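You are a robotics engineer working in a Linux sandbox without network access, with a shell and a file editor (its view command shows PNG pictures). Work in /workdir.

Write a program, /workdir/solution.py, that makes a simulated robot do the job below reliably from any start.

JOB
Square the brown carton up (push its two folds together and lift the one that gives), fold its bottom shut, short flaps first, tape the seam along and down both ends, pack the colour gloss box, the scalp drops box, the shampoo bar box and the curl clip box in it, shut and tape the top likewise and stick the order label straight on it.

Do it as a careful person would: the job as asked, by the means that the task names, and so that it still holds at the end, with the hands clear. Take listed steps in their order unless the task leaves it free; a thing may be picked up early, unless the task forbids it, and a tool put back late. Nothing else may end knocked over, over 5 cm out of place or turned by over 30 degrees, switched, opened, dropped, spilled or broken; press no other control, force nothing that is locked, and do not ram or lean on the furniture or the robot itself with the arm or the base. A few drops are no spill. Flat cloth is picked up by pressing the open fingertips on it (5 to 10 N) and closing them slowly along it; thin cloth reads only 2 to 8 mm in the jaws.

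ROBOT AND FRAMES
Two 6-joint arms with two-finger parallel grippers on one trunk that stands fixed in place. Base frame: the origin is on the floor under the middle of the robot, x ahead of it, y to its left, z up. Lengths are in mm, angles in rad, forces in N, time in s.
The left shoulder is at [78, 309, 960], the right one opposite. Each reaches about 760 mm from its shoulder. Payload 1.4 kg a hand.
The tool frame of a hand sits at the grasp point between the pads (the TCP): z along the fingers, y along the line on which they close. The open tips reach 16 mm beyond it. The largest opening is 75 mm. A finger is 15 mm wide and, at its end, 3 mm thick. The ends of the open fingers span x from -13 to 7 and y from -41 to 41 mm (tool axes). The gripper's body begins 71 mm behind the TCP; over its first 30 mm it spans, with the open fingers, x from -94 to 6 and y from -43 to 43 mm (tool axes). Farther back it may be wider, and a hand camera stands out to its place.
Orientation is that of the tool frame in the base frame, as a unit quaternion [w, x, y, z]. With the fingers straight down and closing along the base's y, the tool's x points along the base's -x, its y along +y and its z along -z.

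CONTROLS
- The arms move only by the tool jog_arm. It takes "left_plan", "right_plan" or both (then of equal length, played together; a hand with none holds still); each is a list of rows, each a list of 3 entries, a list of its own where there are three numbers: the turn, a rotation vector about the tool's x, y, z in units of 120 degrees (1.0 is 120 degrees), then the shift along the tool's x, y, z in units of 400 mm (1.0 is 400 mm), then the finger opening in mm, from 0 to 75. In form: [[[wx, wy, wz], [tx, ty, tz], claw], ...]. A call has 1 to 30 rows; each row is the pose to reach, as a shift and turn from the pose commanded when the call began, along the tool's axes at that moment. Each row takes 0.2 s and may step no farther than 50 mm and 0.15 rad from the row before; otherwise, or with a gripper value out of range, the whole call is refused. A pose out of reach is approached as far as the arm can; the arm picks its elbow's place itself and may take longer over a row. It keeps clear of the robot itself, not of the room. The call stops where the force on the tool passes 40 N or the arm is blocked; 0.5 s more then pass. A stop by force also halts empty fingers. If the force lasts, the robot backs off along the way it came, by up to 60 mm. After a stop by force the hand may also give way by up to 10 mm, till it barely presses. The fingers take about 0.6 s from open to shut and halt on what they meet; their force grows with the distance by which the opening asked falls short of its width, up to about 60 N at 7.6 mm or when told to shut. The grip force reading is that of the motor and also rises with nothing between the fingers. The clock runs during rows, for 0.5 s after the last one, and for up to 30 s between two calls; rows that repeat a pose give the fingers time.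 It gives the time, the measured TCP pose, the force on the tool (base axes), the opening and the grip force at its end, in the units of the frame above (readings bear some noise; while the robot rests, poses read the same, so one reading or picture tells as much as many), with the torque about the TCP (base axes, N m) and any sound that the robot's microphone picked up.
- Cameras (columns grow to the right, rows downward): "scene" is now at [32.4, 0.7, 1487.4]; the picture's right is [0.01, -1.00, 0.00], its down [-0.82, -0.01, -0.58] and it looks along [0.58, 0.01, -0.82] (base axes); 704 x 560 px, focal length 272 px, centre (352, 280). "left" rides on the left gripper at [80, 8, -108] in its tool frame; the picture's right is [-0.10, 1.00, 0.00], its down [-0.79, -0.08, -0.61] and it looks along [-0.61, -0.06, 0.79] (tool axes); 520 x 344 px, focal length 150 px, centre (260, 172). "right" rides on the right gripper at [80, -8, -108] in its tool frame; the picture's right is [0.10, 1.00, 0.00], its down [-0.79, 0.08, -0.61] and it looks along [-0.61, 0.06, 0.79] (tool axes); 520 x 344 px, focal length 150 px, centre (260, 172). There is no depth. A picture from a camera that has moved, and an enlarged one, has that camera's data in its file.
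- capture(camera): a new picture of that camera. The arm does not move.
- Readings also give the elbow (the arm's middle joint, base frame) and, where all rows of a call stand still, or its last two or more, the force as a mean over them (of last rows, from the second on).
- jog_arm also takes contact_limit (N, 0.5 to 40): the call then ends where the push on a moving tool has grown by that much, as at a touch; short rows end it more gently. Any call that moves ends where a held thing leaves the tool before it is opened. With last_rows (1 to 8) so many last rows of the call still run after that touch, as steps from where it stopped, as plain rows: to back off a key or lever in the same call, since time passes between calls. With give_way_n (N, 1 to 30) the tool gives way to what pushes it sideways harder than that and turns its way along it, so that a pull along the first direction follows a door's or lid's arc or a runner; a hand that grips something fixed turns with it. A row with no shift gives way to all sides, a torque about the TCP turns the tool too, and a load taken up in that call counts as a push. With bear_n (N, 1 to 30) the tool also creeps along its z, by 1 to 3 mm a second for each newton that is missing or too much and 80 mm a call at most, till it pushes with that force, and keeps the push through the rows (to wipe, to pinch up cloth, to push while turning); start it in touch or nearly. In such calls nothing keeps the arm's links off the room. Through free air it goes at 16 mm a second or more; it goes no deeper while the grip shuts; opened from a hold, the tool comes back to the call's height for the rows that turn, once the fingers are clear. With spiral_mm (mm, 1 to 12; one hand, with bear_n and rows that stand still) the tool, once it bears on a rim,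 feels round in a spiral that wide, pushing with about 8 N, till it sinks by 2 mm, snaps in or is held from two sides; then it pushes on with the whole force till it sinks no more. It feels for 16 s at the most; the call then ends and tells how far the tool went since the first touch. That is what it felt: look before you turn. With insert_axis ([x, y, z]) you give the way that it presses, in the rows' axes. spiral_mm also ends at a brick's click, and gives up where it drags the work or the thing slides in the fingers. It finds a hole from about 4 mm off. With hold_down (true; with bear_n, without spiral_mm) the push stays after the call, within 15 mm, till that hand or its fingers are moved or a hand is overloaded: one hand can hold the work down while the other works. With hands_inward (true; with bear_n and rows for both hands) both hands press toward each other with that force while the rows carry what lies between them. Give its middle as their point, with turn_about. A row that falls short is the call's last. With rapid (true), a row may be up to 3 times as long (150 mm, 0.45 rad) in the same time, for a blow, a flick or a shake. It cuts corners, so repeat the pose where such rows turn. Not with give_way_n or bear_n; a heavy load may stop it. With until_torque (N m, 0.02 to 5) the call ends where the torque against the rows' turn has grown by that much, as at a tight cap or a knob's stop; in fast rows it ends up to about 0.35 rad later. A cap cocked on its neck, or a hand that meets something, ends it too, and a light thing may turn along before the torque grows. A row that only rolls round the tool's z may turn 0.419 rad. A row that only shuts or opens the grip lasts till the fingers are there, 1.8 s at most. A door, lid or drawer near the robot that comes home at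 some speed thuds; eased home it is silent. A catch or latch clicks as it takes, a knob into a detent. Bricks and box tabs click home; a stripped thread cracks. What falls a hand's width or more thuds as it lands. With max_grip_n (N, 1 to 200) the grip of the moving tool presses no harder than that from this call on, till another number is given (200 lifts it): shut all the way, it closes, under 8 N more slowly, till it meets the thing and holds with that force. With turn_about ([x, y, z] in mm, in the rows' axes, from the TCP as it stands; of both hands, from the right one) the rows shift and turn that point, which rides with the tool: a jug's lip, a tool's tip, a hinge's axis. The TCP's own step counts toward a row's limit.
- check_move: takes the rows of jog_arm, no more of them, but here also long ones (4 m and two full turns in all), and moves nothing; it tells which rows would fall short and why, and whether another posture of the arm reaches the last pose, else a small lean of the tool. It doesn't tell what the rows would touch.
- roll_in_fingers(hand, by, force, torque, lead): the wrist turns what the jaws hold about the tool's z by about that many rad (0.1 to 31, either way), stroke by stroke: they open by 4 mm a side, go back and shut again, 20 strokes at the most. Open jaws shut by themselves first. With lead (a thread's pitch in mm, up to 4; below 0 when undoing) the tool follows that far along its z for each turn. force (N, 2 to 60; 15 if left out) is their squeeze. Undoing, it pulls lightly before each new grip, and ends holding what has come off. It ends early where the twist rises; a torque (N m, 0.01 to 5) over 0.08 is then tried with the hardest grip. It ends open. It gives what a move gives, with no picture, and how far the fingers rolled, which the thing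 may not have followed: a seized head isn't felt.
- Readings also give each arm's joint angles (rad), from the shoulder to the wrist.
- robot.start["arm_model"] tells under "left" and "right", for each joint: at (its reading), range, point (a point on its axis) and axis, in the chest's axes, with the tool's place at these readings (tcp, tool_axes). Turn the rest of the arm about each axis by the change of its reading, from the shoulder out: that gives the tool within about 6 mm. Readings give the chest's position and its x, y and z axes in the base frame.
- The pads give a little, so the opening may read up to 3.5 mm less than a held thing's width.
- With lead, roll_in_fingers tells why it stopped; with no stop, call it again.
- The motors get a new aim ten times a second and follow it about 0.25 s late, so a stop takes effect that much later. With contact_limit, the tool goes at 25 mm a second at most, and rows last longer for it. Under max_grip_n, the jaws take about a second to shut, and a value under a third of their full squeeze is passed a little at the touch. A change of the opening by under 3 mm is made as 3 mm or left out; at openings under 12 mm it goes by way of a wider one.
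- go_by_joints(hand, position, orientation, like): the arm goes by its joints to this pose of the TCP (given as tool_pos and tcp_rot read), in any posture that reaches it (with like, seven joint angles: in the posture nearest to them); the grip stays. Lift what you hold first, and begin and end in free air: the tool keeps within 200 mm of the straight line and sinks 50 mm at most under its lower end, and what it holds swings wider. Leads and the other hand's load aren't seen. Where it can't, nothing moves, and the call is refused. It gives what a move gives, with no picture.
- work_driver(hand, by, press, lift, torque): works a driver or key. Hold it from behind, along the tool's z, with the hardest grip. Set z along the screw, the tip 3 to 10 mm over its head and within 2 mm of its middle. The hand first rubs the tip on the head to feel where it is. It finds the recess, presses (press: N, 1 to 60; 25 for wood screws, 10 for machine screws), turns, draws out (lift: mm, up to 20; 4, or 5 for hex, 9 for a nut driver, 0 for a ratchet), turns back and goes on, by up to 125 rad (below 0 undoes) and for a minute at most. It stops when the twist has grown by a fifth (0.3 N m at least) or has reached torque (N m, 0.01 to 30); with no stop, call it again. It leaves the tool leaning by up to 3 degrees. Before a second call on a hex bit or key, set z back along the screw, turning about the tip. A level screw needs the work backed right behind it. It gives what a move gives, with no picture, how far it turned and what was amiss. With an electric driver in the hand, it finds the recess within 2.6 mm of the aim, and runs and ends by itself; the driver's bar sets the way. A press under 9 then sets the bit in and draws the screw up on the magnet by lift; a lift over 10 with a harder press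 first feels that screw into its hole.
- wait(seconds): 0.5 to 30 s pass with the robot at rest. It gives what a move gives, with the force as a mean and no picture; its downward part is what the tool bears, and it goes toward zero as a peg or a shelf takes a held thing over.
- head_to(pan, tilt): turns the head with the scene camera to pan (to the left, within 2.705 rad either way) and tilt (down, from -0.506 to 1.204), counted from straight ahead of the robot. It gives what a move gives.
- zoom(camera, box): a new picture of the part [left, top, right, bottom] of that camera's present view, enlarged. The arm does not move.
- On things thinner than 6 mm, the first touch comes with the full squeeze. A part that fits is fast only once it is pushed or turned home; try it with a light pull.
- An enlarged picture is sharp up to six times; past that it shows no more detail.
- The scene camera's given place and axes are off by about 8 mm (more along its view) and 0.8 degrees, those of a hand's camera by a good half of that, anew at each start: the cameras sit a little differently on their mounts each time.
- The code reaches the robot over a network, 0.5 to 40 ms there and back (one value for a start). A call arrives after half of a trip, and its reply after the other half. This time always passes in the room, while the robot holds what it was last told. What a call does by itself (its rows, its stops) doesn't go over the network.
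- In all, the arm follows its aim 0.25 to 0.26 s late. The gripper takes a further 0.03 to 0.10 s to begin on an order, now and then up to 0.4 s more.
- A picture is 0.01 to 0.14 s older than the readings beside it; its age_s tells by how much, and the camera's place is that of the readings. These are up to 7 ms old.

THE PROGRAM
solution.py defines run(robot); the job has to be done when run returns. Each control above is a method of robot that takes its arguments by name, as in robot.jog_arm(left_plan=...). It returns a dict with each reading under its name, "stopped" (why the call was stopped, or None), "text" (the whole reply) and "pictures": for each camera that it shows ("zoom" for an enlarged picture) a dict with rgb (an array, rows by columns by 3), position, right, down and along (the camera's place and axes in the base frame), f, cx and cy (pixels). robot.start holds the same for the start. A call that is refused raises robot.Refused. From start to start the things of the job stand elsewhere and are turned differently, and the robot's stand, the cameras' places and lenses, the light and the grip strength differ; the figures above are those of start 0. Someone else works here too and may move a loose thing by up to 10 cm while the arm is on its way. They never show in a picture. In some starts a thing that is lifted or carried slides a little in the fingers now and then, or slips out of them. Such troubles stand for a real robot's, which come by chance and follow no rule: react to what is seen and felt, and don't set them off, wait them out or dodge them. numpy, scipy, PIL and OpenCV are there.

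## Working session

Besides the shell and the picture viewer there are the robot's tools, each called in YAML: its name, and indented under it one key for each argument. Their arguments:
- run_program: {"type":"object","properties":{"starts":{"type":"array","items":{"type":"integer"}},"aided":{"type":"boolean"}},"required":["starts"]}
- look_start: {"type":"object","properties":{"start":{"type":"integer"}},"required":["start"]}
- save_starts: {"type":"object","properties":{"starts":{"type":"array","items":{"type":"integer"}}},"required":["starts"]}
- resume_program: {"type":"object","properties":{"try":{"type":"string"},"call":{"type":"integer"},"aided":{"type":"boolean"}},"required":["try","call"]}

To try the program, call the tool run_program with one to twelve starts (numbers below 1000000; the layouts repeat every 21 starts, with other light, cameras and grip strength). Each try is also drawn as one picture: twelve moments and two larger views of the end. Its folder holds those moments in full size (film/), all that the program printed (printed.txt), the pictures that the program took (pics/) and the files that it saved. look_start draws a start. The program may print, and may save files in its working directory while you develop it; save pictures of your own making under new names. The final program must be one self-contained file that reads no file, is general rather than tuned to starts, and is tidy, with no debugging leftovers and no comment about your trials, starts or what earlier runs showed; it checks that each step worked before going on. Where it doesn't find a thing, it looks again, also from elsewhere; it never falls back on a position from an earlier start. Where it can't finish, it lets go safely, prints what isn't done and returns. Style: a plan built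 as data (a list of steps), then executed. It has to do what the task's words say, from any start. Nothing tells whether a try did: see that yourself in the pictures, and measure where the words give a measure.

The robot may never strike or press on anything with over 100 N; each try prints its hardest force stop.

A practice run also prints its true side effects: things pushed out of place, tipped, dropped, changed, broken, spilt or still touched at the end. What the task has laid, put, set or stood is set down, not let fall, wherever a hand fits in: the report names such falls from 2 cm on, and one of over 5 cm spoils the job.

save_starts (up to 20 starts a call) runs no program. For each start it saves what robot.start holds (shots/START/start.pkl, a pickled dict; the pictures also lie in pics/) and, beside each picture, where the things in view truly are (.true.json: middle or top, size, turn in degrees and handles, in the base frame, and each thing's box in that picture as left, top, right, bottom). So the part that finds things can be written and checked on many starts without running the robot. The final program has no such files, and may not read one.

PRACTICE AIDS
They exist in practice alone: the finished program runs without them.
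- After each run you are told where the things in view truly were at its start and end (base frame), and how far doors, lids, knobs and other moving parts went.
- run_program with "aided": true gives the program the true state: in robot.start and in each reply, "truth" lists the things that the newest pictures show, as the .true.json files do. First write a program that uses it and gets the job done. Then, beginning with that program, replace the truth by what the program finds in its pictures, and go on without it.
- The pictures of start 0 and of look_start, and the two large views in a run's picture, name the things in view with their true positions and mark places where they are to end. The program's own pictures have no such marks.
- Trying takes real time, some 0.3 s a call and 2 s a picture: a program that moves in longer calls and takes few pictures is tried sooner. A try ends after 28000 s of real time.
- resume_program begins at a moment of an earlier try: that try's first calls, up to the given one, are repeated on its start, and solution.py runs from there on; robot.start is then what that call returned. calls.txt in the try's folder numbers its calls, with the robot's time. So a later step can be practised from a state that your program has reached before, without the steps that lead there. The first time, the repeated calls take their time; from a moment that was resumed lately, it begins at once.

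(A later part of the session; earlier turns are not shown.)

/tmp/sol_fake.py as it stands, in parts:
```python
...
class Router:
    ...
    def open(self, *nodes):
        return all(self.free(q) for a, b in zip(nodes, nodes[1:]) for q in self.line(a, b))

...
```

run_program:
  starts: [100,101,107,113,114,115,116,117,118,119]
  aided: true

```text
start 100: the program ran to its end; ended at 1848 s after 1002 calls; force stops 0; side effects: po bar on the floor; picture: runs/114_start100/film.png
truly, at the start (base frame, mm): brown carton middle [429.0, -200.0, 742.0], turned -63.0 degrees; colour gloss box middle [436.0, 150.0, 758.0], turned -101.0 degrees; brown carton inside top [391.0, -219.0, 818.0], turned -63.0 degrees; scalp drops box middle [397.0, 64.0, 758.0], turned -117.0 degrees; shampoo bar box middle [360.0, -27.0, 755.0], turned -98.0 degrees; curl clip box middle [498.0, 15.0, 752.0], turned 91.0 degrees; order label middle [678.0, 37.0, 815.0], turned -95.0 degrees; brown carton left bottom flap middle [339.0, -206.0, 748.0], turned to 0.0 degrees (shut 90.0, open 0.0); brown carton front bottom flap middle [352.0, -239.0, 742.0], turned to 0.0 degrees (shut 90.0, open 0.0); brown carton left wall middle [413.0, -168.0, 748.0], turned to 2.0 degrees (shut 90.0, open 0.0); brown carton back bottom flap middle [421.0, -372.0, 751.0], turned to 0.0 degrees (shut 90.0, open 0.0); brown carton back wall middle [498.0, -333.0, 751.0], turned to 178.0 degrees (shut 90.0, open 0.0); brown carton left top flap middle [486.0, -130.0, 748.0], turned to 0.0 degrees (shut 90.0, open 0.0); brown carton front top flap middle [505.0, -160.0, 742.0], turned to 0.0 degrees (shut 90.0, open 0.0); brown carton back top flap middle [574.0, -293.0, 751.0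], turned to 0.0 degrees (shut 90.0, open 0.0)
truly, at the end (base frame, mm): 
truly, parts that move: brown carton left bottom flap turns from 90 (shut) to 0 (open) degrees: 0 at the start, 0 to 161.1 on the way, 89.9 at the end; brown carton front bottom flap turns from 90 (shut) to 0 (open) degrees: 0 at the start, 0 to 90.4 on the way, 90.2 at the end; brown carton left wall turns from 90 (shut) to 0 (open) degrees: 2 at the start, 2 to 135 on the way, 87.4 at the end; brown carton back bottom flap turns from 90 (shut) to 0 (open) degrees: 0 at the start, -10 to 90.3 on the way, 90.2 at the end; brown carton back wall turns from 90 (shut) to 0 (open) degrees: 178 at the start, 45 to 178 on the way, 92.6 at the end; brown carton left top flap turns from 90 (shut) to 0 (open) degrees: 0 at the start, -0.5 to 0 on the way, -0.5 at the end; brown carton front top flap turns from 90 (shut) to 0 (open) degrees: 0 at the start, -1.4 to 2.4 on the way, 1.2 at the end; brown carton back top flap turns from 90 (shut) to 0 (open) degrees: 0 at the start, -0.5 to 1.4 on the way, -0.4 at the end
shampoo: no way to lay the shampoo bar box flat
shampoo: no way to lay the shampoo bar box flat
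shampoo: no way to lay the shampoo bar box flat
shampoo: no way to lay the shampoo bar box flat
shampoo: no way to lay the shampoo bar box flat
shampoo: no way to lay the shampoo bar box flat
failed in shampoo

start 101: the program ran to its end; ended at 1937 s after 1004 calls; force stops 1, the hardest at 40 N; side effects: none; picture: runs/114_start101/film.png
truly, at the start (base frame, mm): brown carton middle [427.0, -69.0, 742.0], turned -91.0 degrees; colour gloss box middle [387.0, 365.0, 758.0], turned -97.0 degrees; brown carton inside top [385.0, -69.0, 818.0], turned -91.0 degrees; scalp drops box middle [458.0, 228.0, 758.0], turned -49.0 degrees; shampoo bar box middle [341.0, 110.0, 755.0], turned -88.0 degrees; curl clip box middle [484.0, 119.0, 752.0], turned -100.0 degrees; order label middle [624.0, 176.0, 815.0], turned -99.0 degrees; brown carton left bottom flap middle [345.0, -33.0, 748.0], turned to 0.0 degrees (shut 90.0, open 0.0); brown carton front bottom flap middle [340.0, -68.0, 742.0], turned to 0.0 degrees (shut 90.0, open 0.0); brown carton left wall middle [427.0, -34.0, 748.0], turned to 2.0 degrees (shut 90.0, open 0.0); brown carton back bottom flap middle [338.0, -218.0, 751.0], turned to 0.0 degrees (shut 90.0, open 0.0); brown carton back wall middle [424.0, -219.0, 751.0], turned to 178.0 degrees (shut 90.0, open 0.0); brown carton left top flap middle [510.0, -36.0, 748.0], turned to 0.0 degrees (shut 90.0, open 0.0); brown carton front top flap middle [513.0, -71.0, 742.0], turned to 0.0 degrees (shut 90.0, open 0.0); brown carton back top flap middle [510.0, -221.0, 751.0], turned to 0.0 degrees (shut 90.0, open 0.0); label feeder middle [649.0, 172.0, 777.0], turned -99.0 degrees
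truly, at the end (base frame, mm): brown carton middle [350.0, -170.0, 790.0], turned 106.0 degrees; colour gloss box middle [461.0, -170.0, 765.0], turned -162.0 degrees; brown carton inside top [424.0, -148.0, 748.0], turned 106.0 degrees; scalp drops box middle [410.0, -196.0, 765.0], turned -165.0 degrees; shampoo bar box middle [475.0, -190.0, 798.0], turned -162.0 degrees; curl clip box middle [409.0, -212.0, 796.0], turned -165.0 degrees; order label middle [624.0, 176.0, 815.0], turned -99.0 degrees; red tape gun middle [449.0, -452.0, 769.0], turned 41.0 degrees; brown carton front top flap middle [349.0, -170.0, 876.0], turned to -0.5 degrees (shut 90.0, open 0.0)
truly, parts that move: brown carton left bottom flap turns from 90 (shut) to 0 (open) degrees: 0 at the start, 0 to 157 on the way, 89.7 at the end; brown carton front bottom flap turns from 90 (shut) to 0 (open) degrees: 0 at the start, -1.8 to 90.4 on the way, 90.1 at the end; brown carton left wall turns from 90 (shut) to 0 (open) degrees: 2 at the start, 2 to 135 on the way, 87.4 at the end; brown carton back bottom flap turns from 90 (shut) to 0 (open) degrees: 0 at the start, -11.4 to 90.4 on the way, 90 at the end; brown carton back wall turns from 90 (shut) to 0 (open) degrees: 178 at the start, 45 to 178 on the way, 92.6 at the end; brown carton left top flap turns from 90 (shut) to 0 (open) degrees: 0 at the start, 0 to 105.2 on the way, 62.5 at the end; brown carton front top flap turns from 90 (shut) to 0 (open) degrees: 0 at the start, -0.9 to 1.9 on the way, -0.5 at the end; brown carton back top flap turns from 90 (shut) to 0 (open) degrees: 0 at the start, -3.2 to 0 on the way, -3 at the end

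start 107: the program ran to its end; ended at 1887 s after 1004 calls; force stops 0; side effects: none; picture: runs/114_start107/film.png
truly, at the start (base frame, mm): colour gloss box middle [455.0, 114.0, 758.0], turned 17.0 degrees; brown carton inside top [401.0, -78.0, 818.0], turned -108.0 degrees; scalp drops box middle [368.0, 259.0, 758.0], turned 26.0 degrees; shampoo bar box middle [314.0, 108.0, 755.0], turned -84.0 degrees; curl clip box middle [550.0, 255.0, 752.0], turned 34.0 degrees; order label middle [617.0, 116.0, 815.0], turned -85.0 degrees; brown carton back bottom flap middle [312.0, -206.0, 751.0], turned to 0.0 degrees (shut 90.0, open 0.0); brown carton front bottom flap middle [359.0, -64.0, 742.0], turned to 0.0 degrees (shut 90.0, open 0.0); brown carton left bottom flap middle [374.0, -32.0, 748.0], turned to 0.0 degrees (shut 90.0, open 0.0); brown carton back wall middle [394.0, -233.0, 751.0], turned to 178.0 degrees (shut 90.0, open 0.0); brown carton left wall middle [452.0, -57.0, 748.0], turned to 2.0 degrees (shut 90.0, open 0.0); brown carton back top flap middle [476.0, -260.0, 751.0], turned to 0.0 degrees (shut 90.0, open 0.0); brown carton front top flap middle [523.0, -118.0, 742.0], turned to 0.0 degrees (shut 90.0, open 0.0); brown carton left top flap middle [530.0, -83.0, 748.0], turned to 0.0 degrees (shut 90.0, open 0.0); label feeder middle [643.0, 118.0, 777.0], turned -85.0 degrees; red tape gun middle [462.0, -486.0, 769.0], turned -1.0 degrees
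truly, at the end (base frame, mm): brown carton middle [312.0, -126.0, 790.0], turned 105.0 degrees; colour gloss box middle [421.0, -130.0, 765.0], turned 16.0 degrees; brown carton inside top [386.0, -106.0, 748.0], turned 105.0 degrees; scalp drops box middle [370.0, -153.0, 765.0], turned 14.0 degrees; shampoo bar box middle [419.0, 379.0, 775.0], turned -66.0 degrees; curl clip box middle [550.0, 255.0, 752.0], turned 34.0 degrees; order label middle [654.0, 213.0, 786.0], turned 147.0 degrees; red tape gun middle [455.0, -481.0, 769.0], turned 40.0 degrees; brown carton left top flap middle [414.0, -209.0, 872.0], turned to 2.7 degrees (shut 90.0, open 0.0)
truly, parts that move: brown carton back bottom flap turns from 90 (shut) to 0 (open) degrees: 0 at the start, -9.2 to 90.3 on the way, 90.2 at the end; brown carton front bottom flap turns from 90 (shut) to 0 (open) degrees: 0 at the start, -3.2 to 90.4 on the way, 90.2 at the end; brown carton left bottom flap turns from 90 (shut) to 0 (open) degrees: 0 at the start, -0.2 to 157.8 on the way, 89.9 at the end; brown carton back wall turns from 90 (shut) to 0 (open) degrees: 178 at the start, 45.4 to 178 on the way, 92.5 at the end; brown carton left wall turns from 90 (shut) to 0 (open) degrees: 2 at the start, 2 to 134.6 on the way, 87.5 at the end; brown carton back top flap turns from 90 (shut) to 0 (open) degrees: 0 at the start, -1.4 to 0.9 on the way, -0.2 at the end; brown carton front top flap turns from 90 (shut) to 0 (open) degrees: 0 at the start, -0.3 to 1.6 on the way, 1.3 at the end; brown carton left top flap turns from 90 (shut) to 0 (open) degrees: 0 at the start, -0.1 to 10 on the way, 2.7 at the end
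shampoo: the shampoo bar box is no longer where it was
shampoo: the shampoo bar box is no longer where it was
shampoo: the shampoo bar box is no longer where it was
shampoo: the shampoo bar box is no longer where it was
shampoo: the shampoo bar box is no longer where it was
shampoo: the shampoo bar box is no longer where it was
failed in shampoo

start 113: the program ran to its end; ended at 1794 s after 934 calls; force stops 0; side effects: none; picture: runs/114_start113/film.png
truly, at the start (base frame, mm): colour gloss box middle [548.0, 307.0, 758.0], turned -98.0 degrees; brown carton inside top [457.0, -70.0, 818.0], turned -94.0 degrees; scalp drops box middle [446.0, 135.0, 758.0], turned -71.0 degrees; shampoo bar box middle [627.0, 165.0, 755.0], turned 176.0 degrees; curl clip box middle [608.0, 66.0, 752.0], turned 165.0 degrees; order label middle [714.0, 124.0, 815.0], turned -100.0 degrees; brown carton front bottom flap middle [413.0, -68.0, 742.0], turned to 0.0 degrees (shut 90.0, open 0.0); brown carton left bottom flap middle [419.0, -33.0, 748.0], turned to 0.0 degrees (shut 90.0, open 0.0); brown carton back bottom flap middle [404.0, -217.0, 751.0], turned to 0.0 degrees (shut 90.0, open 0.0); brown carton left wall middle [501.0, -38.0, 748.0], turned to 2.0 degrees (shut 90.0, open 0.0); brown carton back wall middle [490.0, -222.0, 751.0], turned to 178.0 degrees (shut 90.0, open 0.0); brown carton left top flap middle [583.0, -43.0, 748.0], turned to 0.0 degrees (shut 90.0, open 0.0); brown carton front top flap middle [585.0, -78.0, 742.0], turned to 0.0 degrees (shut 90.0, open 0.0); brown carton back top flap middle [576.0, -228.0, 751.0], turned to 0.0 degrees (shut 90.0, open 0.0)
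truly, at the end (base frame, mm): brown carton middle [378.0, -150.0, 790.0], turned 104.0 degrees; colour gloss box middle [485.0, -147.0, 765.0], turned -161.0 degrees; brown carton inside top [452.0, -131.0, 748.0], turned 104.0 degrees; scalp drops box middle [439.0, -176.0, 765.0], turned -166.0 degrees; shampoo bar box middle [500.0, -175.0, 798.0], turned -166.0 degrees; curl clip box middle [437.0, -189.0, 796.0], turned -166.0 degrees; order label middle [714.0, 124.0, 815.0], turned -100.0 degrees; red tape gun middle [502.0, -553.0, 769.0], turned 37.0 degrees
truly, parts that move: brown carton front bottom flap turns from 90 (shut) to 0 (open) degrees: 0 at the start, -0.7 to 90.4 on the way, 90 at the end; brown carton left bottom flap turns from 90 (shut) to 0 (open) degrees: 0 at the start, 0 to 152.2 on the way, 89.7 at the end; brown carton back bottom flap turns from 90 (shut) to 0 (open) degrees: 0 at the start, -11.5 to 90.4 on the way, 90 at the end; brown carton left wall turns from 90 (shut) to 0 (open) degrees: 2 at the start, 2 to 135 on the way, 87.4 at the end; brown carton back wall turns from 90 (shut) to 0 (open) degrees: 178 at the start, 45 to 178 on the way, 92.6 at the end; brown carton left top flap turns from 90 (shut) to 0 (open) degrees: 0 at the start, -2.2 to 105.3 on the way, 62.7 at the end; brown carton front top flap turns from 90 (shut) to 0 (open) degrees: 0 at the start, -3.1 to 2 on the way, 0.5 at the end; brown carton back top flap turns from 90 (shut) to 0 (open) degrees: 0 at the start, -4.4 to 2.4 on the way, -1.2 at the end

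start 114: the program ran to its end; ended at 1813 s after 995 calls; force stops 1, the hardest at 40 N; side effects: none; picture: runs/114_start114/film.png
truly, at the start (base frame, mm): colour gloss box middle [542.0, 198.0, 758.0], turned 113.0 degrees; brown carton inside top [498.0, -145.0, 818.0], turned -90.0 degrees; scalp drops box middle [455.0, 95.0, 758.0], turned -90.0 degrees; shampoo bar box middle [383.0, 22.0, 755.0], turned -166.0 degrees; curl clip box middle [595.0, 79.0, 752.0], turned -109.0 degrees; order label middle [690.0, 80.0, 815.0], turned -90.0 degrees; brown carton front bottom flap middle [454.0, -145.0, 742.0], turned to 0.0 degrees (shut 90.0, open 0.0); brown carton left bottom flap middle [458.0, -110.0, 748.0], turned to 0.0 degrees (shut 90.0, open 0.0); brown carton back bottom flap middle [454.0, -295.0, 751.0], turned to 0.0 degrees (shut 90.0, open 0.0); brown carton left wall middle [540.0, -110.0, 748.0], turned to 2.0 degrees (shut 90.0, open 0.0); brown carton back wall middle [540.0, -295.0, 751.0], turned to 178.0 degrees (shut 90.0, open 0.0); label feeder middle [716.0, 80.0, 777.0], turned -90.0 degrees; brown carton left top flap middle [622.0, -110.0, 748.0], turned to 0.0 degrees (shut 90.0, open 0.0); brown carton back top flap middle [626.0, -295.0, 751.0], turned to 0.0 degrees (shut 90.0, open 0.0)
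truly, at the end (base frame, mm): brown carton middle [363.0, -97.0, 790.0], turned 108.0 degrees; colour gloss box middle [477.0, -99.0, 765.0], turned 18.0 degrees; scalp drops box middle [426.0, -120.0, 765.0], turned -162.0 degrees; shampoo bar box middle [436.0, 281.0, 767.0], turned -89.0 degrees; curl clip box middle [450.0, 235.0, 752.0], turned -89.0 degrees; order label middle [690.0, 80.0, 815.0], turned -90.0 degrees
truly, parts that move: brown carton front bottom flap turns from 90 (shut) to 0 (open) degrees: 0 at the start, -0.1 to 90.4 on the way, 90.3 at the end; brown carton left bottom flap turns from 90 (shut) to 0 (open) degrees: 0 at the start, -0.1 to 154.2 on the way, 89.9 at the end; brown carton back bottom flap turns from 90 (shut) to 0 (open) degrees: 0 at the start, -9.6 to 90.4 on the way, 90.3 at the end; brown carton left wall turns from 90 (shut) to 0 (open) degrees: 2 at the start, 2 to 135 on the way, 87.6 at the end; brown carton back wall turns from 90 (shut) to 0 (open) degrees: 178 at the start, 45 to 178 on the way, 92.4 at the end; brown carton left top flap turns from 90 (shut) to 0 (open) degrees: 0 at the start, -0.2 to 0 on the way, -0.2 at the end; brown carton back top flap turns from 90 (shut) to 0 (open) degrees: 0 at the start, -3.6 to 1.6 on the way, -0.8 at the end; brown carton front top flap turns from 90 (shut) to 0 (open) degrees: 0 at the start, -0.8 to 1.9 on the way, 1.2 at the end
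shampoo: the shampoo bar box is not to be seen
shampoo: the shampoo bar box is no longer where it was
shampoo: the shampoo bar box is no longer where it was
shampoo: the shampoo bar box is no longer where it was
shampoo: the shampoo bar box is no longer where it was
shampoo: the shampoo bar box is no longer where it was
failed in shampoo

start 115: the program ran to its end; ended at 1870 s after 961 calls; force stops 0; side effects: none; picture: runs/114_start115/film.png
truly, at the start (base frame, mm): brown carton middle [463.0, -290.0, 742.0], turned -99.0 degrees; colour gloss box middle [404.0, 154.0, 758.0], turned 67.0 degrees; brown carton inside top [421.0, -283.0, 818.0], turned -99.0 degrees; scalp drops box middle [380.0, 30.0, 758.0], turned -87.0 degrees; shampoo bar box middle [424.0, -55.0, 755.0], turned -167.0 degrees; curl clip box middle [517.0, 58.0, 752.0], turned -87.0 degrees; order label middle [606.0, -13.0, 815.0], turned -84.0 degrees; brown carton left bottom flap middle [387.0, -242.0, 748.0], turned to 0.0 degrees (shut 90.0, open 0.0); brown carton front bottom flap middle [378.0, -276.0, 742.0], turned to 0.0 degrees (shut 90.0, open 0.0); brown carton left wall middle [469.0, -255.0, 748.0], turned to 2.0 degrees (shut 90.0, open 0.0); brown carton back bottom flap middle [354.0, -424.0, 751.0], turned to 0.0 degrees (shut 90.0, open 0.0); brown carton back wall middle [439.0, -438.0, 751.0], turned to 178.0 degrees (shut 90.0, open 0.0); brown carton left top flap middle [550.0, -268.0, 748.0], turned to 0.0 degrees (shut 90.0, open 0.0); brown carton front top flap middle [548.0, -304.0, 742.0], turned to 0.0 degrees (shut 90.0, open 0.0); brown carton back top flap middle [524.0, -452.0, 751.0], turned to 0.0 degrees (shut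 90.0, open 0.0)
truly, at the end (base frame, mm): brown carton middle [350.0, -176.0, 790.0], turned 107.0 degrees; colour gloss box middle [463.0, -177.0, 765.0], turned 21.0 degrees; brown carton inside top [424.0, -154.0, 748.0], turned 107.0 degrees; scalp drops box middle [413.0, -202.0, 765.0], turned -163.0 degrees; shampoo bar box middle [476.0, -196.0, 798.0], turned -162.0 degrees; curl clip box middle [410.0, -217.0, 796.0], turned -163.0 degrees; order label middle [606.0, -13.0, 815.0], turned -84.0 degrees; red tape gun middle [520.0, -596.0, 769.0], turned 29.0 degrees; brown carton front top flap middle [350.0, -176.0, 876.0], turned to -0.1 degrees (shut 90.0, open 0.0); brown carton left top flap middle [445.0, -226.0, 853.0], turned to 60.7 degrees (shut 90.0, open 0.0); brown carton left wall middle [456.0, -257.0, 790.0], turned to 87.4 degrees (shut 90.0, open 0.0)
truly, parts that move: brown carton left bottom flap turns from 90 (shut) to 0 (open) degrees: 0 at the start, 0 to 153 on the way, 89.7 at the end; brown carton front bottom flap turns from 90 (shut) to 0 (open) degrees: 0 at the start, -1.3 to 90.4 on the way, 90.1 at the end; brown carton left wall turns from 90 (shut) to 0 (open) degrees: 2 at the start, 2 to 135 on the way, 87.4 at the end; brown carton back bottom flap turns from 90 (shut) to 0 (open) degrees: 0 at the start, -10.3 to 90.3 on the way, 90.1 at the end; brown carton back wall turns from 90 (shut) to 0 (open) degrees: 178 at the start, 45 to 178 on the way, 92.6 at the end; brown carton left top flap turns from 90 (shut) to 0 (open) degrees: 0 at the start, -1.5 to 102.4 on the way, 60.7 at the end; brown carton front top flap turns from 90 (shut) to 0 (open) degrees: 0 at the start, -1.1 to 2.2 on the way, -0.1 at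 the end; brown carton back top flap turns from 90 (shut) to 0 (open) degrees: 0 at the start, -1.5 to 2.1 on the way, -1.4 at the end

start 116: the program ran to its end; ended at 2231 s after 1134 calls; force stops 0; side effects: po bar on the floor; picture: runs/114_start116/film.png
truly, at the start (base frame, mm): colour gloss box middle [488.0, 174.0, 758.0], turned -136.0 degrees; brown carton inside top [398.0, -195.0, 818.0], turned -90.0 degrees; scalp drops box middle [355.0, 45.0, 758.0], turned -90.0 degrees; shampoo bar box middle [340.0, -27.0, 755.0], turned -90.0 degrees; curl clip box middle [450.0, -51.0, 752.0], turned 83.0 degrees; order label middle [590.0, 30.0, 815.0], turned -90.0 degrees; brown carton left bottom flap middle [358.0, -160.0, 748.0], turned to 0.0 degrees (shut 90.0, open 0.0); brown carton front bottom flap middle [354.0, -195.0, 742.0], turned to 0.0 degrees (shut 90.0, open 0.0); brown carton left wall middle [440.0, -160.0, 748.0], turned to 2.0 degrees (shut 90.0, open 0.0); brown carton back bottom flap middle [354.0, -345.0, 751.0], turned to 0.0 degrees (shut 90.0, open 0.0); brown carton back wall middle [440.0, -345.0, 751.0], turned to 178.0 degrees (shut 90.0, open 0.0); brown carton left top flap middle [522.0, -160.0, 748.0], turned to 0.0 degrees (shut 90.0, open 0.0); brown carton front top flap middle [526.0, -195.0, 742.0], turned to 0.0 degrees (shut 90.0, open 0.0); brown carton back top flap middle [526.0, -345.0, 751.0], turned to 0.0 degrees (shut 90.0, open 0.0); label feeder middle [616.0, 30.0, 777.0], turned -90.0 degrees
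truly, at the end (base frame, mm): brown carton middle [322.0, -124.0, 790.0], turned 105.0 degrees; colour gloss box middle [431.0, -130.0, 765.0], turned -165.0 degrees; brown carton inside top [396.0, -104.0, 748.0], turned 105.0 degrees; scalp drops box middle [382.0, -151.0, 765.0], turned -165.0 degrees; curl clip box middle [408.0, 283.0, 752.0], turned 88.0 degrees; order label middle [590.0, 30.0, 815.0], turned -90.0 degrees; red tape gun middle [456.0, -580.0, 769.0], turned 29.0 degrees; brown carton left top flap middle [424.0, -209.0, 872.0], turned to -0.2 degrees (shut 90.0, open 0.0)
truly, parts that move: brown carton left bottom flap turns from 90 (shut) to 0 (open) degrees: 0 at the start, 0 to 151.5 on the way, 89.9 at the end; brown carton front bottom flap turns from 90 (shut) to 0 (open) degrees: 0 at the start, -1.2 to 90.3 on the way, 90.2 at the end; brown carton left wall turns from 90 (shut) to 0 (open) degrees: 2 at the start, 2 to 135 on the way, 87.5 at the end; brown carton back bottom flap turns from 90 (shut) to 0 (open) degrees: 0 at the start, -9.4 to 90.3 on the way, 90.2 at the end; brown carton back wall turns from 90 (shut) to 0 (open) degrees: 178 at the start, 45 to 178 on the way, 92.5 at the end; brown carton left top flap turns from 90 (shut) to 0 (open) degrees: 0 at the start, -0.2 to 0 on the way, -0.2 at the end; brown carton front top flap turns from 90 (shut) to 0 (open) degrees: 0 at the start, -0.3 to 1.4 on the way, 1.2 at the end; brown carton back top flap turns from 90 (shut) to 0 (open) degrees: 0 at the start, -1.4 to 1.9 on the way, -0.2 at the end
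square: no way to square the carton
square: no way to square the carton
shampoo: no way to lay the shampoo bar box flat
shampoo: no way to lay the shampoo bar box flat
shampoo: no way to lay the shampoo bar box flat
shampoo: no way to lay the shampoo bar box flat
shampoo: no way to lay the shampoo bar box flat
shampoo: no way to lay the shampoo bar box flat
failed in shampoo

start 117: the program ran to its end; ended at 1981 s after 1041 calls; force stops 0; side effects: none; picture: runs/114_start117/film.png
truly, at the start (base frame, mm): brown carton middle [440.0, -145.0, 742.0], turned -90.0 degrees; colour gloss box middle [359.0, 245.0, 758.0], turned 14.0 degrees; brown carton inside top [398.0, -145.0, 818.0], turned -90.0 degrees; scalp drops box middle [491.0, 96.0, 758.0], turned 84.0 degrees; shampoo bar box middle [310.0, 81.0, 755.0], turned -53.0 degrees; curl clip box middle [533.0, 201.0, 752.0], turned -28.0 degrees; order label middle [590.0, 80.0, 815.0], turned -90.0 degrees; brown carton front bottom flap middle [354.0, -145.0, 742.0], turned to 0.0 degrees (shut 90.0, open 0.0); brown carton left bottom flap middle [358.0, -110.0, 748.0], turned to 0.0 degrees (shut 90.0, open 0.0); brown carton left wall middle [440.0, -110.0, 748.0], turned to 2.0 degrees (shut 90.0, open 0.0); brown carton back bottom flap middle [354.0, -295.0, 751.0], turned to 0.0 degrees (shut 90.0, open 0.0); brown carton back wall middle [440.0, -295.0, 751.0], turned to 178.0 degrees (shut 90.0, open 0.0); brown carton left top flap middle [522.0, -110.0, 748.0], turned to 0.0 degrees (shut 90.0, open 0.0); brown carton front top flap middle [526.0, -145.0, 742.0], turned to 0.0 degrees (shut 90.0, open 0.0); brown carton back top flap middle [526.0, -295.0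, 751.0], turned to 0.0 degrees (shut 90.0, open 0.0); label feeder middle [616.0, 80.0, 777.0], turned -90.0 degrees
truly, at the end (base frame, mm): brown carton middle [354.0, -165.0, 790.0], turned 104.0 degrees; colour gloss box middle [464.0, -170.0, 765.0], turned 16.0 degrees; brown carton inside top [428.0, -147.0, 748.0], turned 104.0 degrees; scalp drops box middle [417.0, -191.0, 765.0], turned 14.0 degrees; shampoo bar box middle [479.0, -186.0, 798.0], turned 12.0 degrees; curl clip box middle [411.0, -204.0, 796.0], turned -165.0 degrees; order label middle [590.0, 80.0, 815.0], turned -90.0 degrees; red tape gun middle [459.0, -528.0, 769.0], turned 29.0 degrees
truly, parts that move: brown carton front bottom flap turns from 90 (shut) to 0 (open) degrees: 0 at the start, -0.6 to 90.4 on the way, 90.2 at the end; brown carton left bottom flap turns from 90 (shut) to 0 (open) degrees: 0 at the start, 0 to 157.1 on the way, 89.8 at the end; brown carton left wall turns from 90 (shut) to 0 (open) degrees: 2 at the start, 2 to 135 on the way, 87.4 at the end; brown carton back bottom flap turns from 90 (shut) to 0 (open) degrees: 0 at the start, -9.1 to 90.4 on the way, 90.1 at the end; brown carton back wall turns from 90 (shut) to 0 (open) degrees: 178 at the start, 45 to 178 on the way, 92.6 at the end; brown carton left top flap turns from 90 (shut) to 0 (open) degrees: 0 at the start, -0.2 to 105.3 on the way, 62.6 at the end; brown carton front top flap turns from 90 (shut) to 0 (open) degrees: 0 at the start, -0.9 to 1.6 on the way, 0.1 at the end; brown carton back top flap turns from 90 (shut) to 0 (open) degrees: 0 at the start, -2.2 to 4.3 on the way, -1.4 at the end
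long: an arm was held up on its way
curl: a hand has run into something or lost its hold

start 118: the program ran to its end; ended at 1966 s after 1018 calls; force stops 0; side effects: none; picture: runs/114_start118/film.png
truly, at the start (base frame, mm): brown carton middle [407.0, -234.0, 742.0], turned -82.0 degrees; colour gloss box middle [367.0, 145.0, 758.0], turned -4.0 degrees; brown carton inside top [366.0, -239.0, 818.0], turned -82.0 degrees; scalp drops box middle [380.0, -33.0, 758.0], turned -180.0 degrees; shampoo bar box middle [517.0, -25.0, 755.0], turned -154.0 degrees; curl clip box middle [515.0, 82.0, 752.0], turned -145.0 degrees; order label middle [606.0, 40.0, 815.0], turned -92.0 degrees; brown carton left bottom flap middle [321.0, -210.0, 748.0], turned to 0.0 degrees (shut 90.0, open 0.0); brown carton front bottom flap middle [322.0, -245.0, 742.0], turned to 0.0 degrees (shut 90.0, open 0.0); brown carton left wall middle [403.0, -199.0, 748.0], turned to 2.0 degrees (shut 90.0, open 0.0); brown carton back bottom flap middle [342.0, -394.0, 751.0], turned to 0.0 degrees (shut 90.0, open 0.0); brown carton left top flap middle [485.0, -188.0, 748.0], turned to 0.0 degrees (shut 90.0, open 0.0); brown carton front top flap middle [493.0, -222.0, 742.0], turned to 0.0 degrees (shut 90.0, open 0.0); brown carton back wall middle [427.0, -382.0, 751.0], turned to 178.0 degrees (shut 90.0, open 0.0); brown carton back top flap middle [513.0, -371.0, 751.0], turned to 0.0 degrees (shut 90.0, open 0.0)
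truly, at the end (base frame, mm): brown carton middle [361.0, -173.0, 790.0], turned 106.0 degrees; colour gloss box middle [472.0, -174.0, 765.0], turned 16.0 degrees; scalp drops box middle [422.0, -200.0, 765.0], turned -164.0 degrees; shampoo bar box middle [484.0, -193.0, 798.0], turned 16.0 degrees; curl clip box middle [421.0, -212.0, 796.0], turned -164.0 degrees; order label middle [606.0, 40.0, 815.0], turned -92.0 degrees; red tape gun middle [441.0, -639.0, 769.0], turned 22.0 degrees; brown carton front top flap middle [361.0, -173.0, 876.0], turned to 0.0 degrees (shut 90.0, open 0.0)
truly, parts that move: brown carton left bottom flap turns from 90 (shut) to 0 (open) degrees: 0 at the start, 0 to 151.5 on the way, 89.7 at the end; brown carton front bottom flap turns from 90 (shut) to 0 (open) degrees: 0 at the start, -0.1 to 90.4 on the way, 90.2 at the end; brown carton left wall turns from 90 (shut) to 0 (open) degrees: 2 at the start, 2 to 135 on the way, 87.4 at the end; brown carton back bottom flap turns from 90 (shut) to 0 (open) degrees: 0 at the start, -7.9 to 90.3 on the way, 90 at the end; brown carton left top flap turns from 90 (shut) to 0 (open) degrees: 0 at the start, -3.2 to 105.3 on the way, 62.6 at the end; brown carton front top flap turns from 90 (shut) to 0 (open) degrees: 0 at the start, -0.1 to 2.4 on the way, 0 at the end; brown carton back wall turns from 90 (shut) to 0 (open) degrees: 178 at the start, 45 to 178 on the way, 92.6 at the end; brown carton back top flap turns from 90 (shut) to 0 (open) degrees: 0 at the start, -1.1 to 1.9 on the way, -1.1 at the end

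start 119: the program ran to its end; ended at 1817 s after 947 calls; force stops 0; side effects: none; picture: runs/114_start119/film.png
truly, at the start (base frame, mm): brown carton middle [527.0, -153.0, 742.0], turned -84.0 degrees; colour gloss box middle [578.0, 162.0, 758.0], turned -60.0 degrees; brown carton inside top [485.0, -158.0, 818.0], turned -84.0 degrees; scalp drops box middle [428.0, 216.0, 758.0], turned -29.0 degrees; shampoo bar box middle [444.0, 47.0, 755.0], turned -62.0 degrees; curl clip box middle [621.0, 45.0, 752.0], turned -40.0 degrees; order label middle [718.0, 123.0, 815.0], turned -94.0 degrees; brown carton front bottom flap middle [441.0, -162.0, 742.0], turned to 0.0 degrees (shut 90.0, open 0.0); brown carton left bottom flap middle [441.0, -127.0, 748.0], turned to 0.0 degrees (shut 90.0, open 0.0); brown carton back bottom flap middle [457.0, -311.0, 751.0], turned to 0.0 degrees (shut 90.0, open 0.0); brown carton left wall middle [523.0, -118.0, 748.0], turned to 2.0 degrees (shut 90.0, open 0.0); brown carton back wall middle [542.0, -302.0, 751.0], turned to 178.0 degrees (shut 90.0, open 0.0); brown carton left top flap middle [605.0, -110.0, 748.0], turned to 0.0 degrees (shut 90.0, open 0.0); brown carton front top flap middle [613.0, -144.0, 742.0], turned to 0.0 degrees (shut 90.0, open 0.0); brown carton back top flap middle [628.0, -293.0, 751.0], turned to 0.0 degrees (shut 90.0, open 0.0)
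truly, at the end (base frame, mm): brown carton middle [369.0, -167.0, 790.0], turned 104.0 degrees; colour gloss box middle [482.0, -179.0, 765.0], turned -166.0 degrees; scalp drops box middle [428.0, -199.0, 765.0], turned -167.0 degrees; shampoo bar box middle [495.0, -195.0, 798.0], turned -170.0 degrees; curl clip box middle [430.0, -212.0, 796.0], turned -167.0 degrees; order label middle [718.0, 123.0, 815.0], turned -94.0 degrees; red tape gun middle [514.0, -560.0, 769.0], turned 39.0 degrees; brown carton front top flap middle [369.0, -167.0, 876.0], turned to 0.5 degrees (shut 90.0, open 0.0)
truly, parts that move: brown carton front bottom flap turns from 90 (shut) to 0 (open) degrees: 0 at the start, 0 to 90.4 on the way, 90 at the end; brown carton left bottom flap turns from 90 (shut) to 0 (open) degrees: 0 at the start, -0.1 to 152.5 on the way, 89.7 at the end; brown carton back bottom flap turns from 90 (shut) to 0 (open) degrees: 0 at the start, -9.1 to 90.3 on the way, 90 at the end; brown carton left wall turns from 90 (shut) to 0 (open) degrees: 2 at the start, 2 to 135 on the way, 87.8 at the end; brown carton back wall turns from 90 (shut) to 0 (open) degrees: 178 at the start, 45 to 178 on the way, 92.2 at the end; brown carton left top flap turns from 90 (shut) to 0 (open) degrees: 0 at the start, -6.1 to 102.3 on the way, 60.7 at the end; brown carton front top flap turns from 90 (shut) to 0 (open) degrees: 0 at the start, -0.9 to 2 on the way, 0.5 at the end; brown carton back top flap turns from 90 (shut) to 0 (open) degrees: 0 at the start, -3.3 to 1.4 on the way, -1.5 at the end
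```

```bash
cd /workdir; cat /tmp/all_new.txt | cut -c1-110; for d in runs/114_start*; do echo == $d; grep -E "SPOIL|\?\? lower|swept|STOP|thud" $d/out.txt | cut -c1-130;  awk '/== upright done/{p=1} p' $d/out.txt | grep -m1 TRUE | sed 's/ [lrfb]b=[89][0-9]//g' | cut -c1-110; done
```

```text
0 8 carries 0 warn == curl done #520 t=1017.9 cpu=1.7
1 7 carries 1 warn == curl done #490 t=967.9 cpu=2.1
3 8 carries 0 warn == curl done #486 t=947.7 cpu=1.7
2 7 carries 3 warn == curl done #478 t=941.5 cpu=1.7
4 7 carries 2 warn == curl done #491 t=972.6 cpu=1.9
5 9 carries 0 warn == curl done #515 t=1004.4 cpu=1.6
6 8 carries 0 warn == curl done #496 t=971.5 cpu=2.0
7 7 carries 3 warn == curl done #484 t=947.9 cpu=1.9
9 9 carries 3 warn == curl done #514 t=992.1 cpu=1.9
8 7 carries 0 warn == curl done #499 t=991.2 cpu=1.9
10 8 carries 6 warn == curl done #508 t=1002.1 cpu=1.4
11 8 carries 2 warn == curl done #510 t=1006.9 cpu=1.7
12 6 carries 8 warn == curl done #471 t=923.8 cpu=1.8
13 8 carries 2 warn == curl done #512 t=1016.7 cpu=1.4
15 7 carries 3 warn == curl done #563 t=904.6 cpu=1.9
14 7 carries 0 warn == curl done #578 t=949.3 cpu=2.3
16 8 carries 1 warn == curl done #594 t=973.1 cpu=2.9
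17 7 carries 2 warn == curl done #581 t=952.4 cpu=1.5
18 8 carries 0 warn == curl done #597 t=975.0 cpu=1.6
19 8 carries 1 warn == curl done #615 t=1022.0 cpu=2.2
20 7 carries 0 warn == curl done #497 t=975.8 cpu=1.7
== runs/114_start100
  ?? lower #447 r e=[ 3.4 -3.5  4.9] p=[ 454.3 -631.8  776.7] q=[-0.72, 1.07, 1.01, 0.92, 1.24, -1.22] dq=[0.1 0.2 0.7 0.1 0.1 0.1
  ?? lower #748 l e=[ 1.9 -1.9  3.6] p=[ 435.4 -153.7  793.8] q=[0.83, 0.92, 1.43, 0.03, 1.31, -0.39] dq=[ 0.   0.1  0.5 -0.2  0.1
  ?? lower #795 l e=[ 1.7 -2.1  6.6] p=[ 374.  -157.6  940.5] q=[0.9, 0.74, 1.06, 0.74, 1.28, -0.25] dq=[ 0.   0.   1.2 -0.4  0.1 
SPOIL 0 shampoo bar box 1.0
  TEXT 833 heard: thud
SPOILT []
  TRUE  #704 [ 476.2 -144.5  790. ] psi=-86.0 ang=87.4 up=[-0. -0.] n=11
== runs/114_start101
  ?? lower #128 l e=[3.4 2.5 2. ] p=[431.8 440.2 779.3] q=[-0.34, 0.84, 1.46, 0.84, 1.57, -0.32] dq=[ 0.2 -0.2  0.9 -0.3  0.   0.1
  STOP 614 stopped in row 2 (right hand): the force on the tool passed its limit at 40 N (the readings are from after the stop); t
  ?? lower #750 l e=[ 1.2 -3.3  7.2] p=[ 422.2 -165.   856.3] q=[0.88, 1.01, 0.88, 0.7, 1.39, -0.43] dq=[-0.1 -0.2  1.8 -1.1  0.  
SPOIL 0 shampoo bar box 1.0
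SPOILT ([496.0, 380.0, 768.0], -58.0, 40)
  TRUE  #707 [ 439.5 -131.   790. ] psi=-77.4 ang=87.4 lt=10 up=[-0. -0.] n=11
== runs/114_start107
  ?? lower #772 l e=[ 2.3 -3.9  9.8] p=[ 424.4 -163.5  856.7] q=[0.89, 0.99, 0.9, 0.68, 1.42, -0.42] dq=[-0.1  0.1  1.7 -0.8 -0.  
SPOIL 3 shampoo bar box 0.37
SPOILT ([412.0, 376.0, 775.0], -79.0, 90)
  TRUE  #720 [ 452.2 -142.   790. ] psi=-91.6 ang=87.5 lt=4 up=[-0.  0.] n=11
== runs/114_start113
  ?? lower #691 l e=[-2.   1.6 -4. ] p=[ 471.8 -113.9  783.8] q=[0.75, 0.92, 1.46, 0.01, 1.29, -0.41] dq=[-0.1 -0.2 -0.4  0.1 -0.3
SPOIL 3 shampoo bar box -inf
  ?? lower #837 l e=[-1.6  1.5 -7.9] p=[ 414.  -111.6  945.1] q=[0.8, 0.91, 0.69, 1.11, 1.24, -0.33] dq=[-0.  -0.9  0.2 -0.6  0.  
  ?? lower #840 l e=[ 2.3 -2.2  7.7] p=[ 416.9 -112.5  930.7] q=[0.8, 0.84, 0.89, 0.94, 1.24, -0.33] dq=[ 0.   0.3  0.9 -0.1 -0.  
  TRUE  #646 [ 491. -126.  790.] psi=-91.0 ang=87.5 up=[0. 0.] n=11
== runs/114_start114
  STOP 445 stopped in row 2 (right hand): the force on the tool passed its limit at 40 N (the readings are from after the stop); t
  ?? lower #618 r e=[-5.5  4.2 -5.6] p=[ 501.6 -584.1  815.6] q=[-0.75, 1.09, 0.95, 1.07, 1.24, 1.74] dq=[ 0.1 -0.1 -0.9 -0.6 -0.1
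  ?? lower #716 l e=[-1.5 -0.  10.6] p=[ 467.3 -130.9  904.5] q=[0.77, 1.17, 0.4, 1.03, 1.36, -0.49] dq=[-0.1  1.6 -1.   0.3 -0.  
  ?? lower #759 l e=[ 5.8 -4.  -0. ] p=[ 431.  -153.9  890.9] q=[0.81, 1.16, 0.46, 1.0, 1.29, -0.33] dq=[ 0.1 -1.4  2.3  0.3 -0.2 
SPOIL 0 shampoo bar box 1.0
SPOILT ([445.0, 317.0, 768.0], -87.0, 41)
  swept #871 t=1649.7 l tip=[432.9 282.  852.8] e=[ 1.3  6.5 -4.2] re=[ 2.1  0.4 -0.2] w=0.0
  TRUE  #677 [ 492.5 -134.5  790. ] psi=-88.2 ang=87.6 up=[-0. -0.] n=11
== runs/114_start115
  ?? lower #785 l e=[ 1.5 -2.3  5. ] p=[ 383.9 -162.8  936.9] q=[0.88, 0.85, 0.88, 0.81, 1.27, -0.27] dq=[-0.  -0.1  1.  -0.2 -0.1
  ?? lower #788 l e=[-1.8  4.5 -8. ] p=[ 386.4 -176.3  882.8] q=[0.9, 1.16, 0.46, 1.04, 1.31, -0.27] dq=[ 0.1 -1.8  2.3 -2.5 -0.  
SPOIL 3 shampoo bar box -1.74
  ?? lower #833 l e=[-1.6  2.4 -5.5] p=[ 434.9 -164.5  880.8] q=[0.88, 1.17, 0.48, 0.96, 1.44, -0.45] dq=[ 0.  -0.  -0.9  0.  -0.1
  ?? lower #836 l e=[ 1.1  2.4 -4.7] p=[ 437.6 -164.5  839.6] q=[0.87, 1.13, 0.71, 0.75, 1.44, -0.45] dq=[ 0.2 -0.2 -0.6  0.4 -0.2
  ?? lower #872 l e=[-0.6  1.8 -4.3] p=[ 384.  -161.   948.7] q=[0.85, 0.81, 0.95, 0.76, 1.17, -0.28] dq=[ 0.1 -0.  -0.7  0.2 -0.1
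  TRUE  #706 [ 448.5 -131.7  790. ] psi=-78.0 ang=87.4 up=[0. 0.] n=11
== runs/114_start116
SPOIL 0 shampoo bar box 1.0
  TEXT 965 heard: thud
SPOILT []
  TRUE  #851 [ 507.  -156.5  790. ] psi=-73.9 ang=87.5 up=[-0. -0.] n=10
== runs/114_start117
  ?? lower #129 l e=[8.4 0.1 8.7] p=[559.9 303.4 789. ] q=[-0.01, 1.17, 0.77, 1.02, 1.57, -0.01] dq=[-0.  -0.8  3.6 -1.6 -0.1  0. 
  ?? lower #727 l e=[ 3.4 -3.8 11.7] p=[ 434.1 -162.3  900.5] q=[0.86, 1.11, 0.52, 0.94, 1.42, -0.41] dq=[-0.  -0.7  3.6 -1.5 -0. 
  ?? lower #730 l e=[-1.6  5.4 -2.5] p=[ 429.2 -153.1  844.3] q=[0.85, 1.08, 0.8, 0.73, 1.42, -0.41] dq=[ 0.2  0.7 -1.6  0.  -0.1 
  ?? lower #770 l e=[-1.4  2.9 -8.2] p=[ 385.6 -171.4  840.2] q=[0.89, 1.07, 0.83, 0.75, 1.31, -0.28] dq=[ 0.1 -0.2 -1.3  0.7  0. 
SPOIL 0 shampoo bar box 1.0
SPOILT ([494.0, 227.0, 767.0], 147.0, 36)
  ?? lower #852 l e=[ 2.2 -2.4  3.8] p=[ 431.  -141.9  962.5] q=[0.83, 0.82, 0.88, 0.77, 1.4, -0.44] dq=[-0.   0.1  0.1  0.8 -0.1 
  STOP 917 stopped in row 6 (left hand): the held thing left the tool; the commanded pose is now the measured one
  ?? lower #955 l e=[-0.9  1.  -6. ] p=[ 383.3 -171.4  831.7] q=[0.88, 1.08, 0.84, 0.74, 1.27, -0.27] dq=[-0.  -0.3 -0.6  0.5 -0.1
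  TRUE  #686 [ 474.8 -113.5  790. ] psi=-71.7 ang=87.4 up=[-0. -0.] n=11
== runs/114_start118
  ?? lower #189 r e=[4.6 4.3 4. ] p=[359.7  32.5 776.6] q=[1.03, 0.9, 1.41, 0.85, 1.77, -1.36] dq=[ 0.2  0.   1.  -0.  -0.2  0.2] 
  ?? lower #220 l e=[ 8.5 -2.3  8.6] p=[575.9 220.7 784.6] q=[0.15, 1.15, 0.82, 0.97, 1.51, -0.34] dq=[-0.1 -0.2  2.4 -0.6  0.2 -0
SPOIL 1 shampoo bar box 0.98
SPOILT ([576.0, 205.0, 755.0], 68.0, 0)
  ?? lower #882 l e=[-0.5  4.6 -9.1] p=[ 427.9 -152.7  879.9] q=[0.89, 0.94, 0.91, 0.75, 1.46, -0.43] dq=[ 0.2 -0.1 -1.5  0.6 -0.1
  ?? lower #885 l e=[ 0.9 -2.3  4. ] p=[ 429.2 -159.6  851. ] q=[0.9, 0.96, 1.01, 0.61, 1.46, -0.43] dq=[-0.1  0.2  0.3  0.1 -0.  
  TRUE  #729 [ 473.5 -156.5  790. ] psi=-78.5 ang=87.4 up=[-0.  0.] n=10
== runs/114_start119
  ?? lower #690 l e=[ 1.1 -0.3  4.9] p=[ 460.6 -143.6  854.2] q=[0.81, 1.15, 0.63, 0.82, 1.39, -0.46] dq=[-0.   0.6 -0.2  0.2 -0.3
  ?? lower #732 l e=[-2.8  2.2 -7.2] p=[ 413.1 -155.5  884.7] q=[0.84, 1.19, 0.43, 1.06, 1.28, -0.33] dq=[-0.1  0.2 -1.7  0.4 -0.1
SPOIL 1 shampoo bar box 1.0
SPOILT ([432.0, 349.0, 755.0], -85.0, 0)
  ?? lower #798 l e=[ 2.3 -0.7  4.9] p=[ 461.8 -124.4  932.7] q=[0.78, 0.91, 0.82, 0.78, 1.35, -0.51] dq=[ 0.1 -0.1  1.1 -0.4  0.2
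  TRUE  #643 [ 489.5 -148.2  790. ] psi=-88.3 ang=87.8 up=[-0. -0.] n=11
```

```bash
cd /workdir; python3 - <<'E'
import json
last=None
for l in open('runs/114_start107/truth.jsonl'):
    r=json.loads(l)
    t=[(t['name'][:5],t['centre']) for t in r['truth'] or [] if t['name']=='order label']
    if t and t!=last: print(r['n'],t); last=t
    if t: seen=r['n']
E
grep -E "^==" runs/114_start107/out.txt | cut -c1-40; awk '/== scalp done/{p=1} p' runs/114_start107/out.txt | head -40 | cut -c1-150
```

```text
5 [('order', [617.0, 116.0, 815.0])]
287 [('order', [654.0, 213.0, 786.0])]
== survey done #99 t=164.5 cpu=42.3
== room done #161 t=292.1 cpu=10.7
== square done #287 t=578.3 cpu=92.2
== stand done #301 t=620.1 cpu=18.6
== short done #363 t=750.2 cpu=53.3
== long done #447 t=958.2 cpu=64.5
== tape1 done #558 t=1182.4 cpu=23.1
== tape2 done #669 t=1400.2 cpu=15.6
== upright done #719 t=1490.3 cpu=19.9
== colour done #782 t=1590.2 cpu=9.8
== scalp done #826 t=1660.2 cpu=3.7
== spoil done #855 t=1708.8 cpu=1.2
== scalp done #826 t=1660.2 cpu=3.7
   confirm [410.1 372.8 -78.1] 1.05
   confirm [546.9 251.1  33.6] 1.38
SPOIL 3 shampoo bar box 0.37
   confirm [406.3 372.7 -78.2  -1.5] 1.4
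  down #841 t=1682.7 l tip=[406.2 372.4 753.9] e=[-0.  -0.2  0.4] re=[0.  0.1 0.1] w=74.4
  shut #842 t=1685.2 l tip=[405.5 372.9 751.6] e=[-0.7  0.2 -1.9] re=[-0.1  0.  -0.1] w=49.2
  lift #843 t=1687.1 l tip=[407.9 372.9 809.4] e=[1.6 0.2 0.9] re=[ 0.1 -0.3 -0.1] w=49.2
  ??  #847 l e=[2.3 0.1 6.3] p=[400.4 370.8 798.4] q=[-0.22, 0.39, 2.83, -1.15, 1.56, -0.01] dq=[-0.   1.4 -0.1 -0.4  0.1 -0.1] cmd=[ 0.  -1.1  0.4 -2
SPOILT ([412.0, 376.0, 775.0], -79.0, 90)
== spoil done #855 t=1708.8 cpu=1.2
  seen #856 [ 383.5 -105.   789.8] psi=-75.2 ang=88.2 fb=90 rb=90 bb=90 lb=90 s=[0.5, 0.5] moved=[-0.2 -0.2] 0.2
  TRUE  #856 [ 385.3 -103.4  789.7] psi=-74.7 ang=88.2 lt=3 up=[0.2 0.2] n=3
   confirm [414.5 389.7 -77.7] 0.46
   confirm [426.  385.9 -53.8] 0.46
   confirm [423.6 393.2 -41.4] 0.66
   confirm [521.6 462.1   6.6] 0.4
   confirm [415.1 390.2 -77. ] 0.61
   confirm [422.4 387.9 -59.8] 0.6
   confirm [423.  393.3 -40.6] 0.71
   confirm [541.6 246.   33.3] 0.52
   confirm [426.1 373.8 -78.7] 0.9
carry shampoo bar box left [ 0.   2.  13.6] [0.0, 0.53, -0.85] [426.1 373.8 -78.7] -> [ 425.  -156.1 -165.2]
   confirm [428.  379.7 -72.4  16.7] 0.58
MISHAP shampoo the shampoo bar box is no longer where it was # 871
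  seen #881 [ 383.5 -105.   789.8] psi=-75.2 ang=88.2 fb=90 rb=90 bb=90 lb=90 s=[0.5, 0.5] moved=[0.  0.1] 0.0
  TRUE  #881 [ 385.3 -103.4  789.7] psi=-74.7 ang=88.2 lt=3 up=[0.2 0.2] n=3
   confirm [430.7 377.9 -77.8] 0.44
   confirm [421.5 387.2 -60.3] 0.43
   confirm [ 434.   390.  -131.7] 0.56
   confirm [452.8 461.7   9.9] 0.41
   confirm [431.1 378.2 -77.6] 0.48
   confirm [422.4 387.9 -60.1] 0.6
   confirm [420.  390.1 -41.5] 0.7
   confirm [542.  246.3  33.1] 0.52
   confirm [426.2 373.6 -79.1] 0.92
carry shampoo bar box left [ 0.   2.  13.6] [0.0, 0.53, -0.85] [426.2 373.6 -79.1] -> [ 425.  -156.1 -165.2]
   confirm [429.3 378.1 -79.4  14.6] 0.6
MISHAP shampoo the shampoo bar box is no longer where it was # 896
  seen #906 [ 383.5 -105.   789.8] psi=-75.2 ang=88.2 fb=90 rb=90 bb=90 lb=90 s=[0.5, 0.5] moved=[0. 0.] 0.0
```

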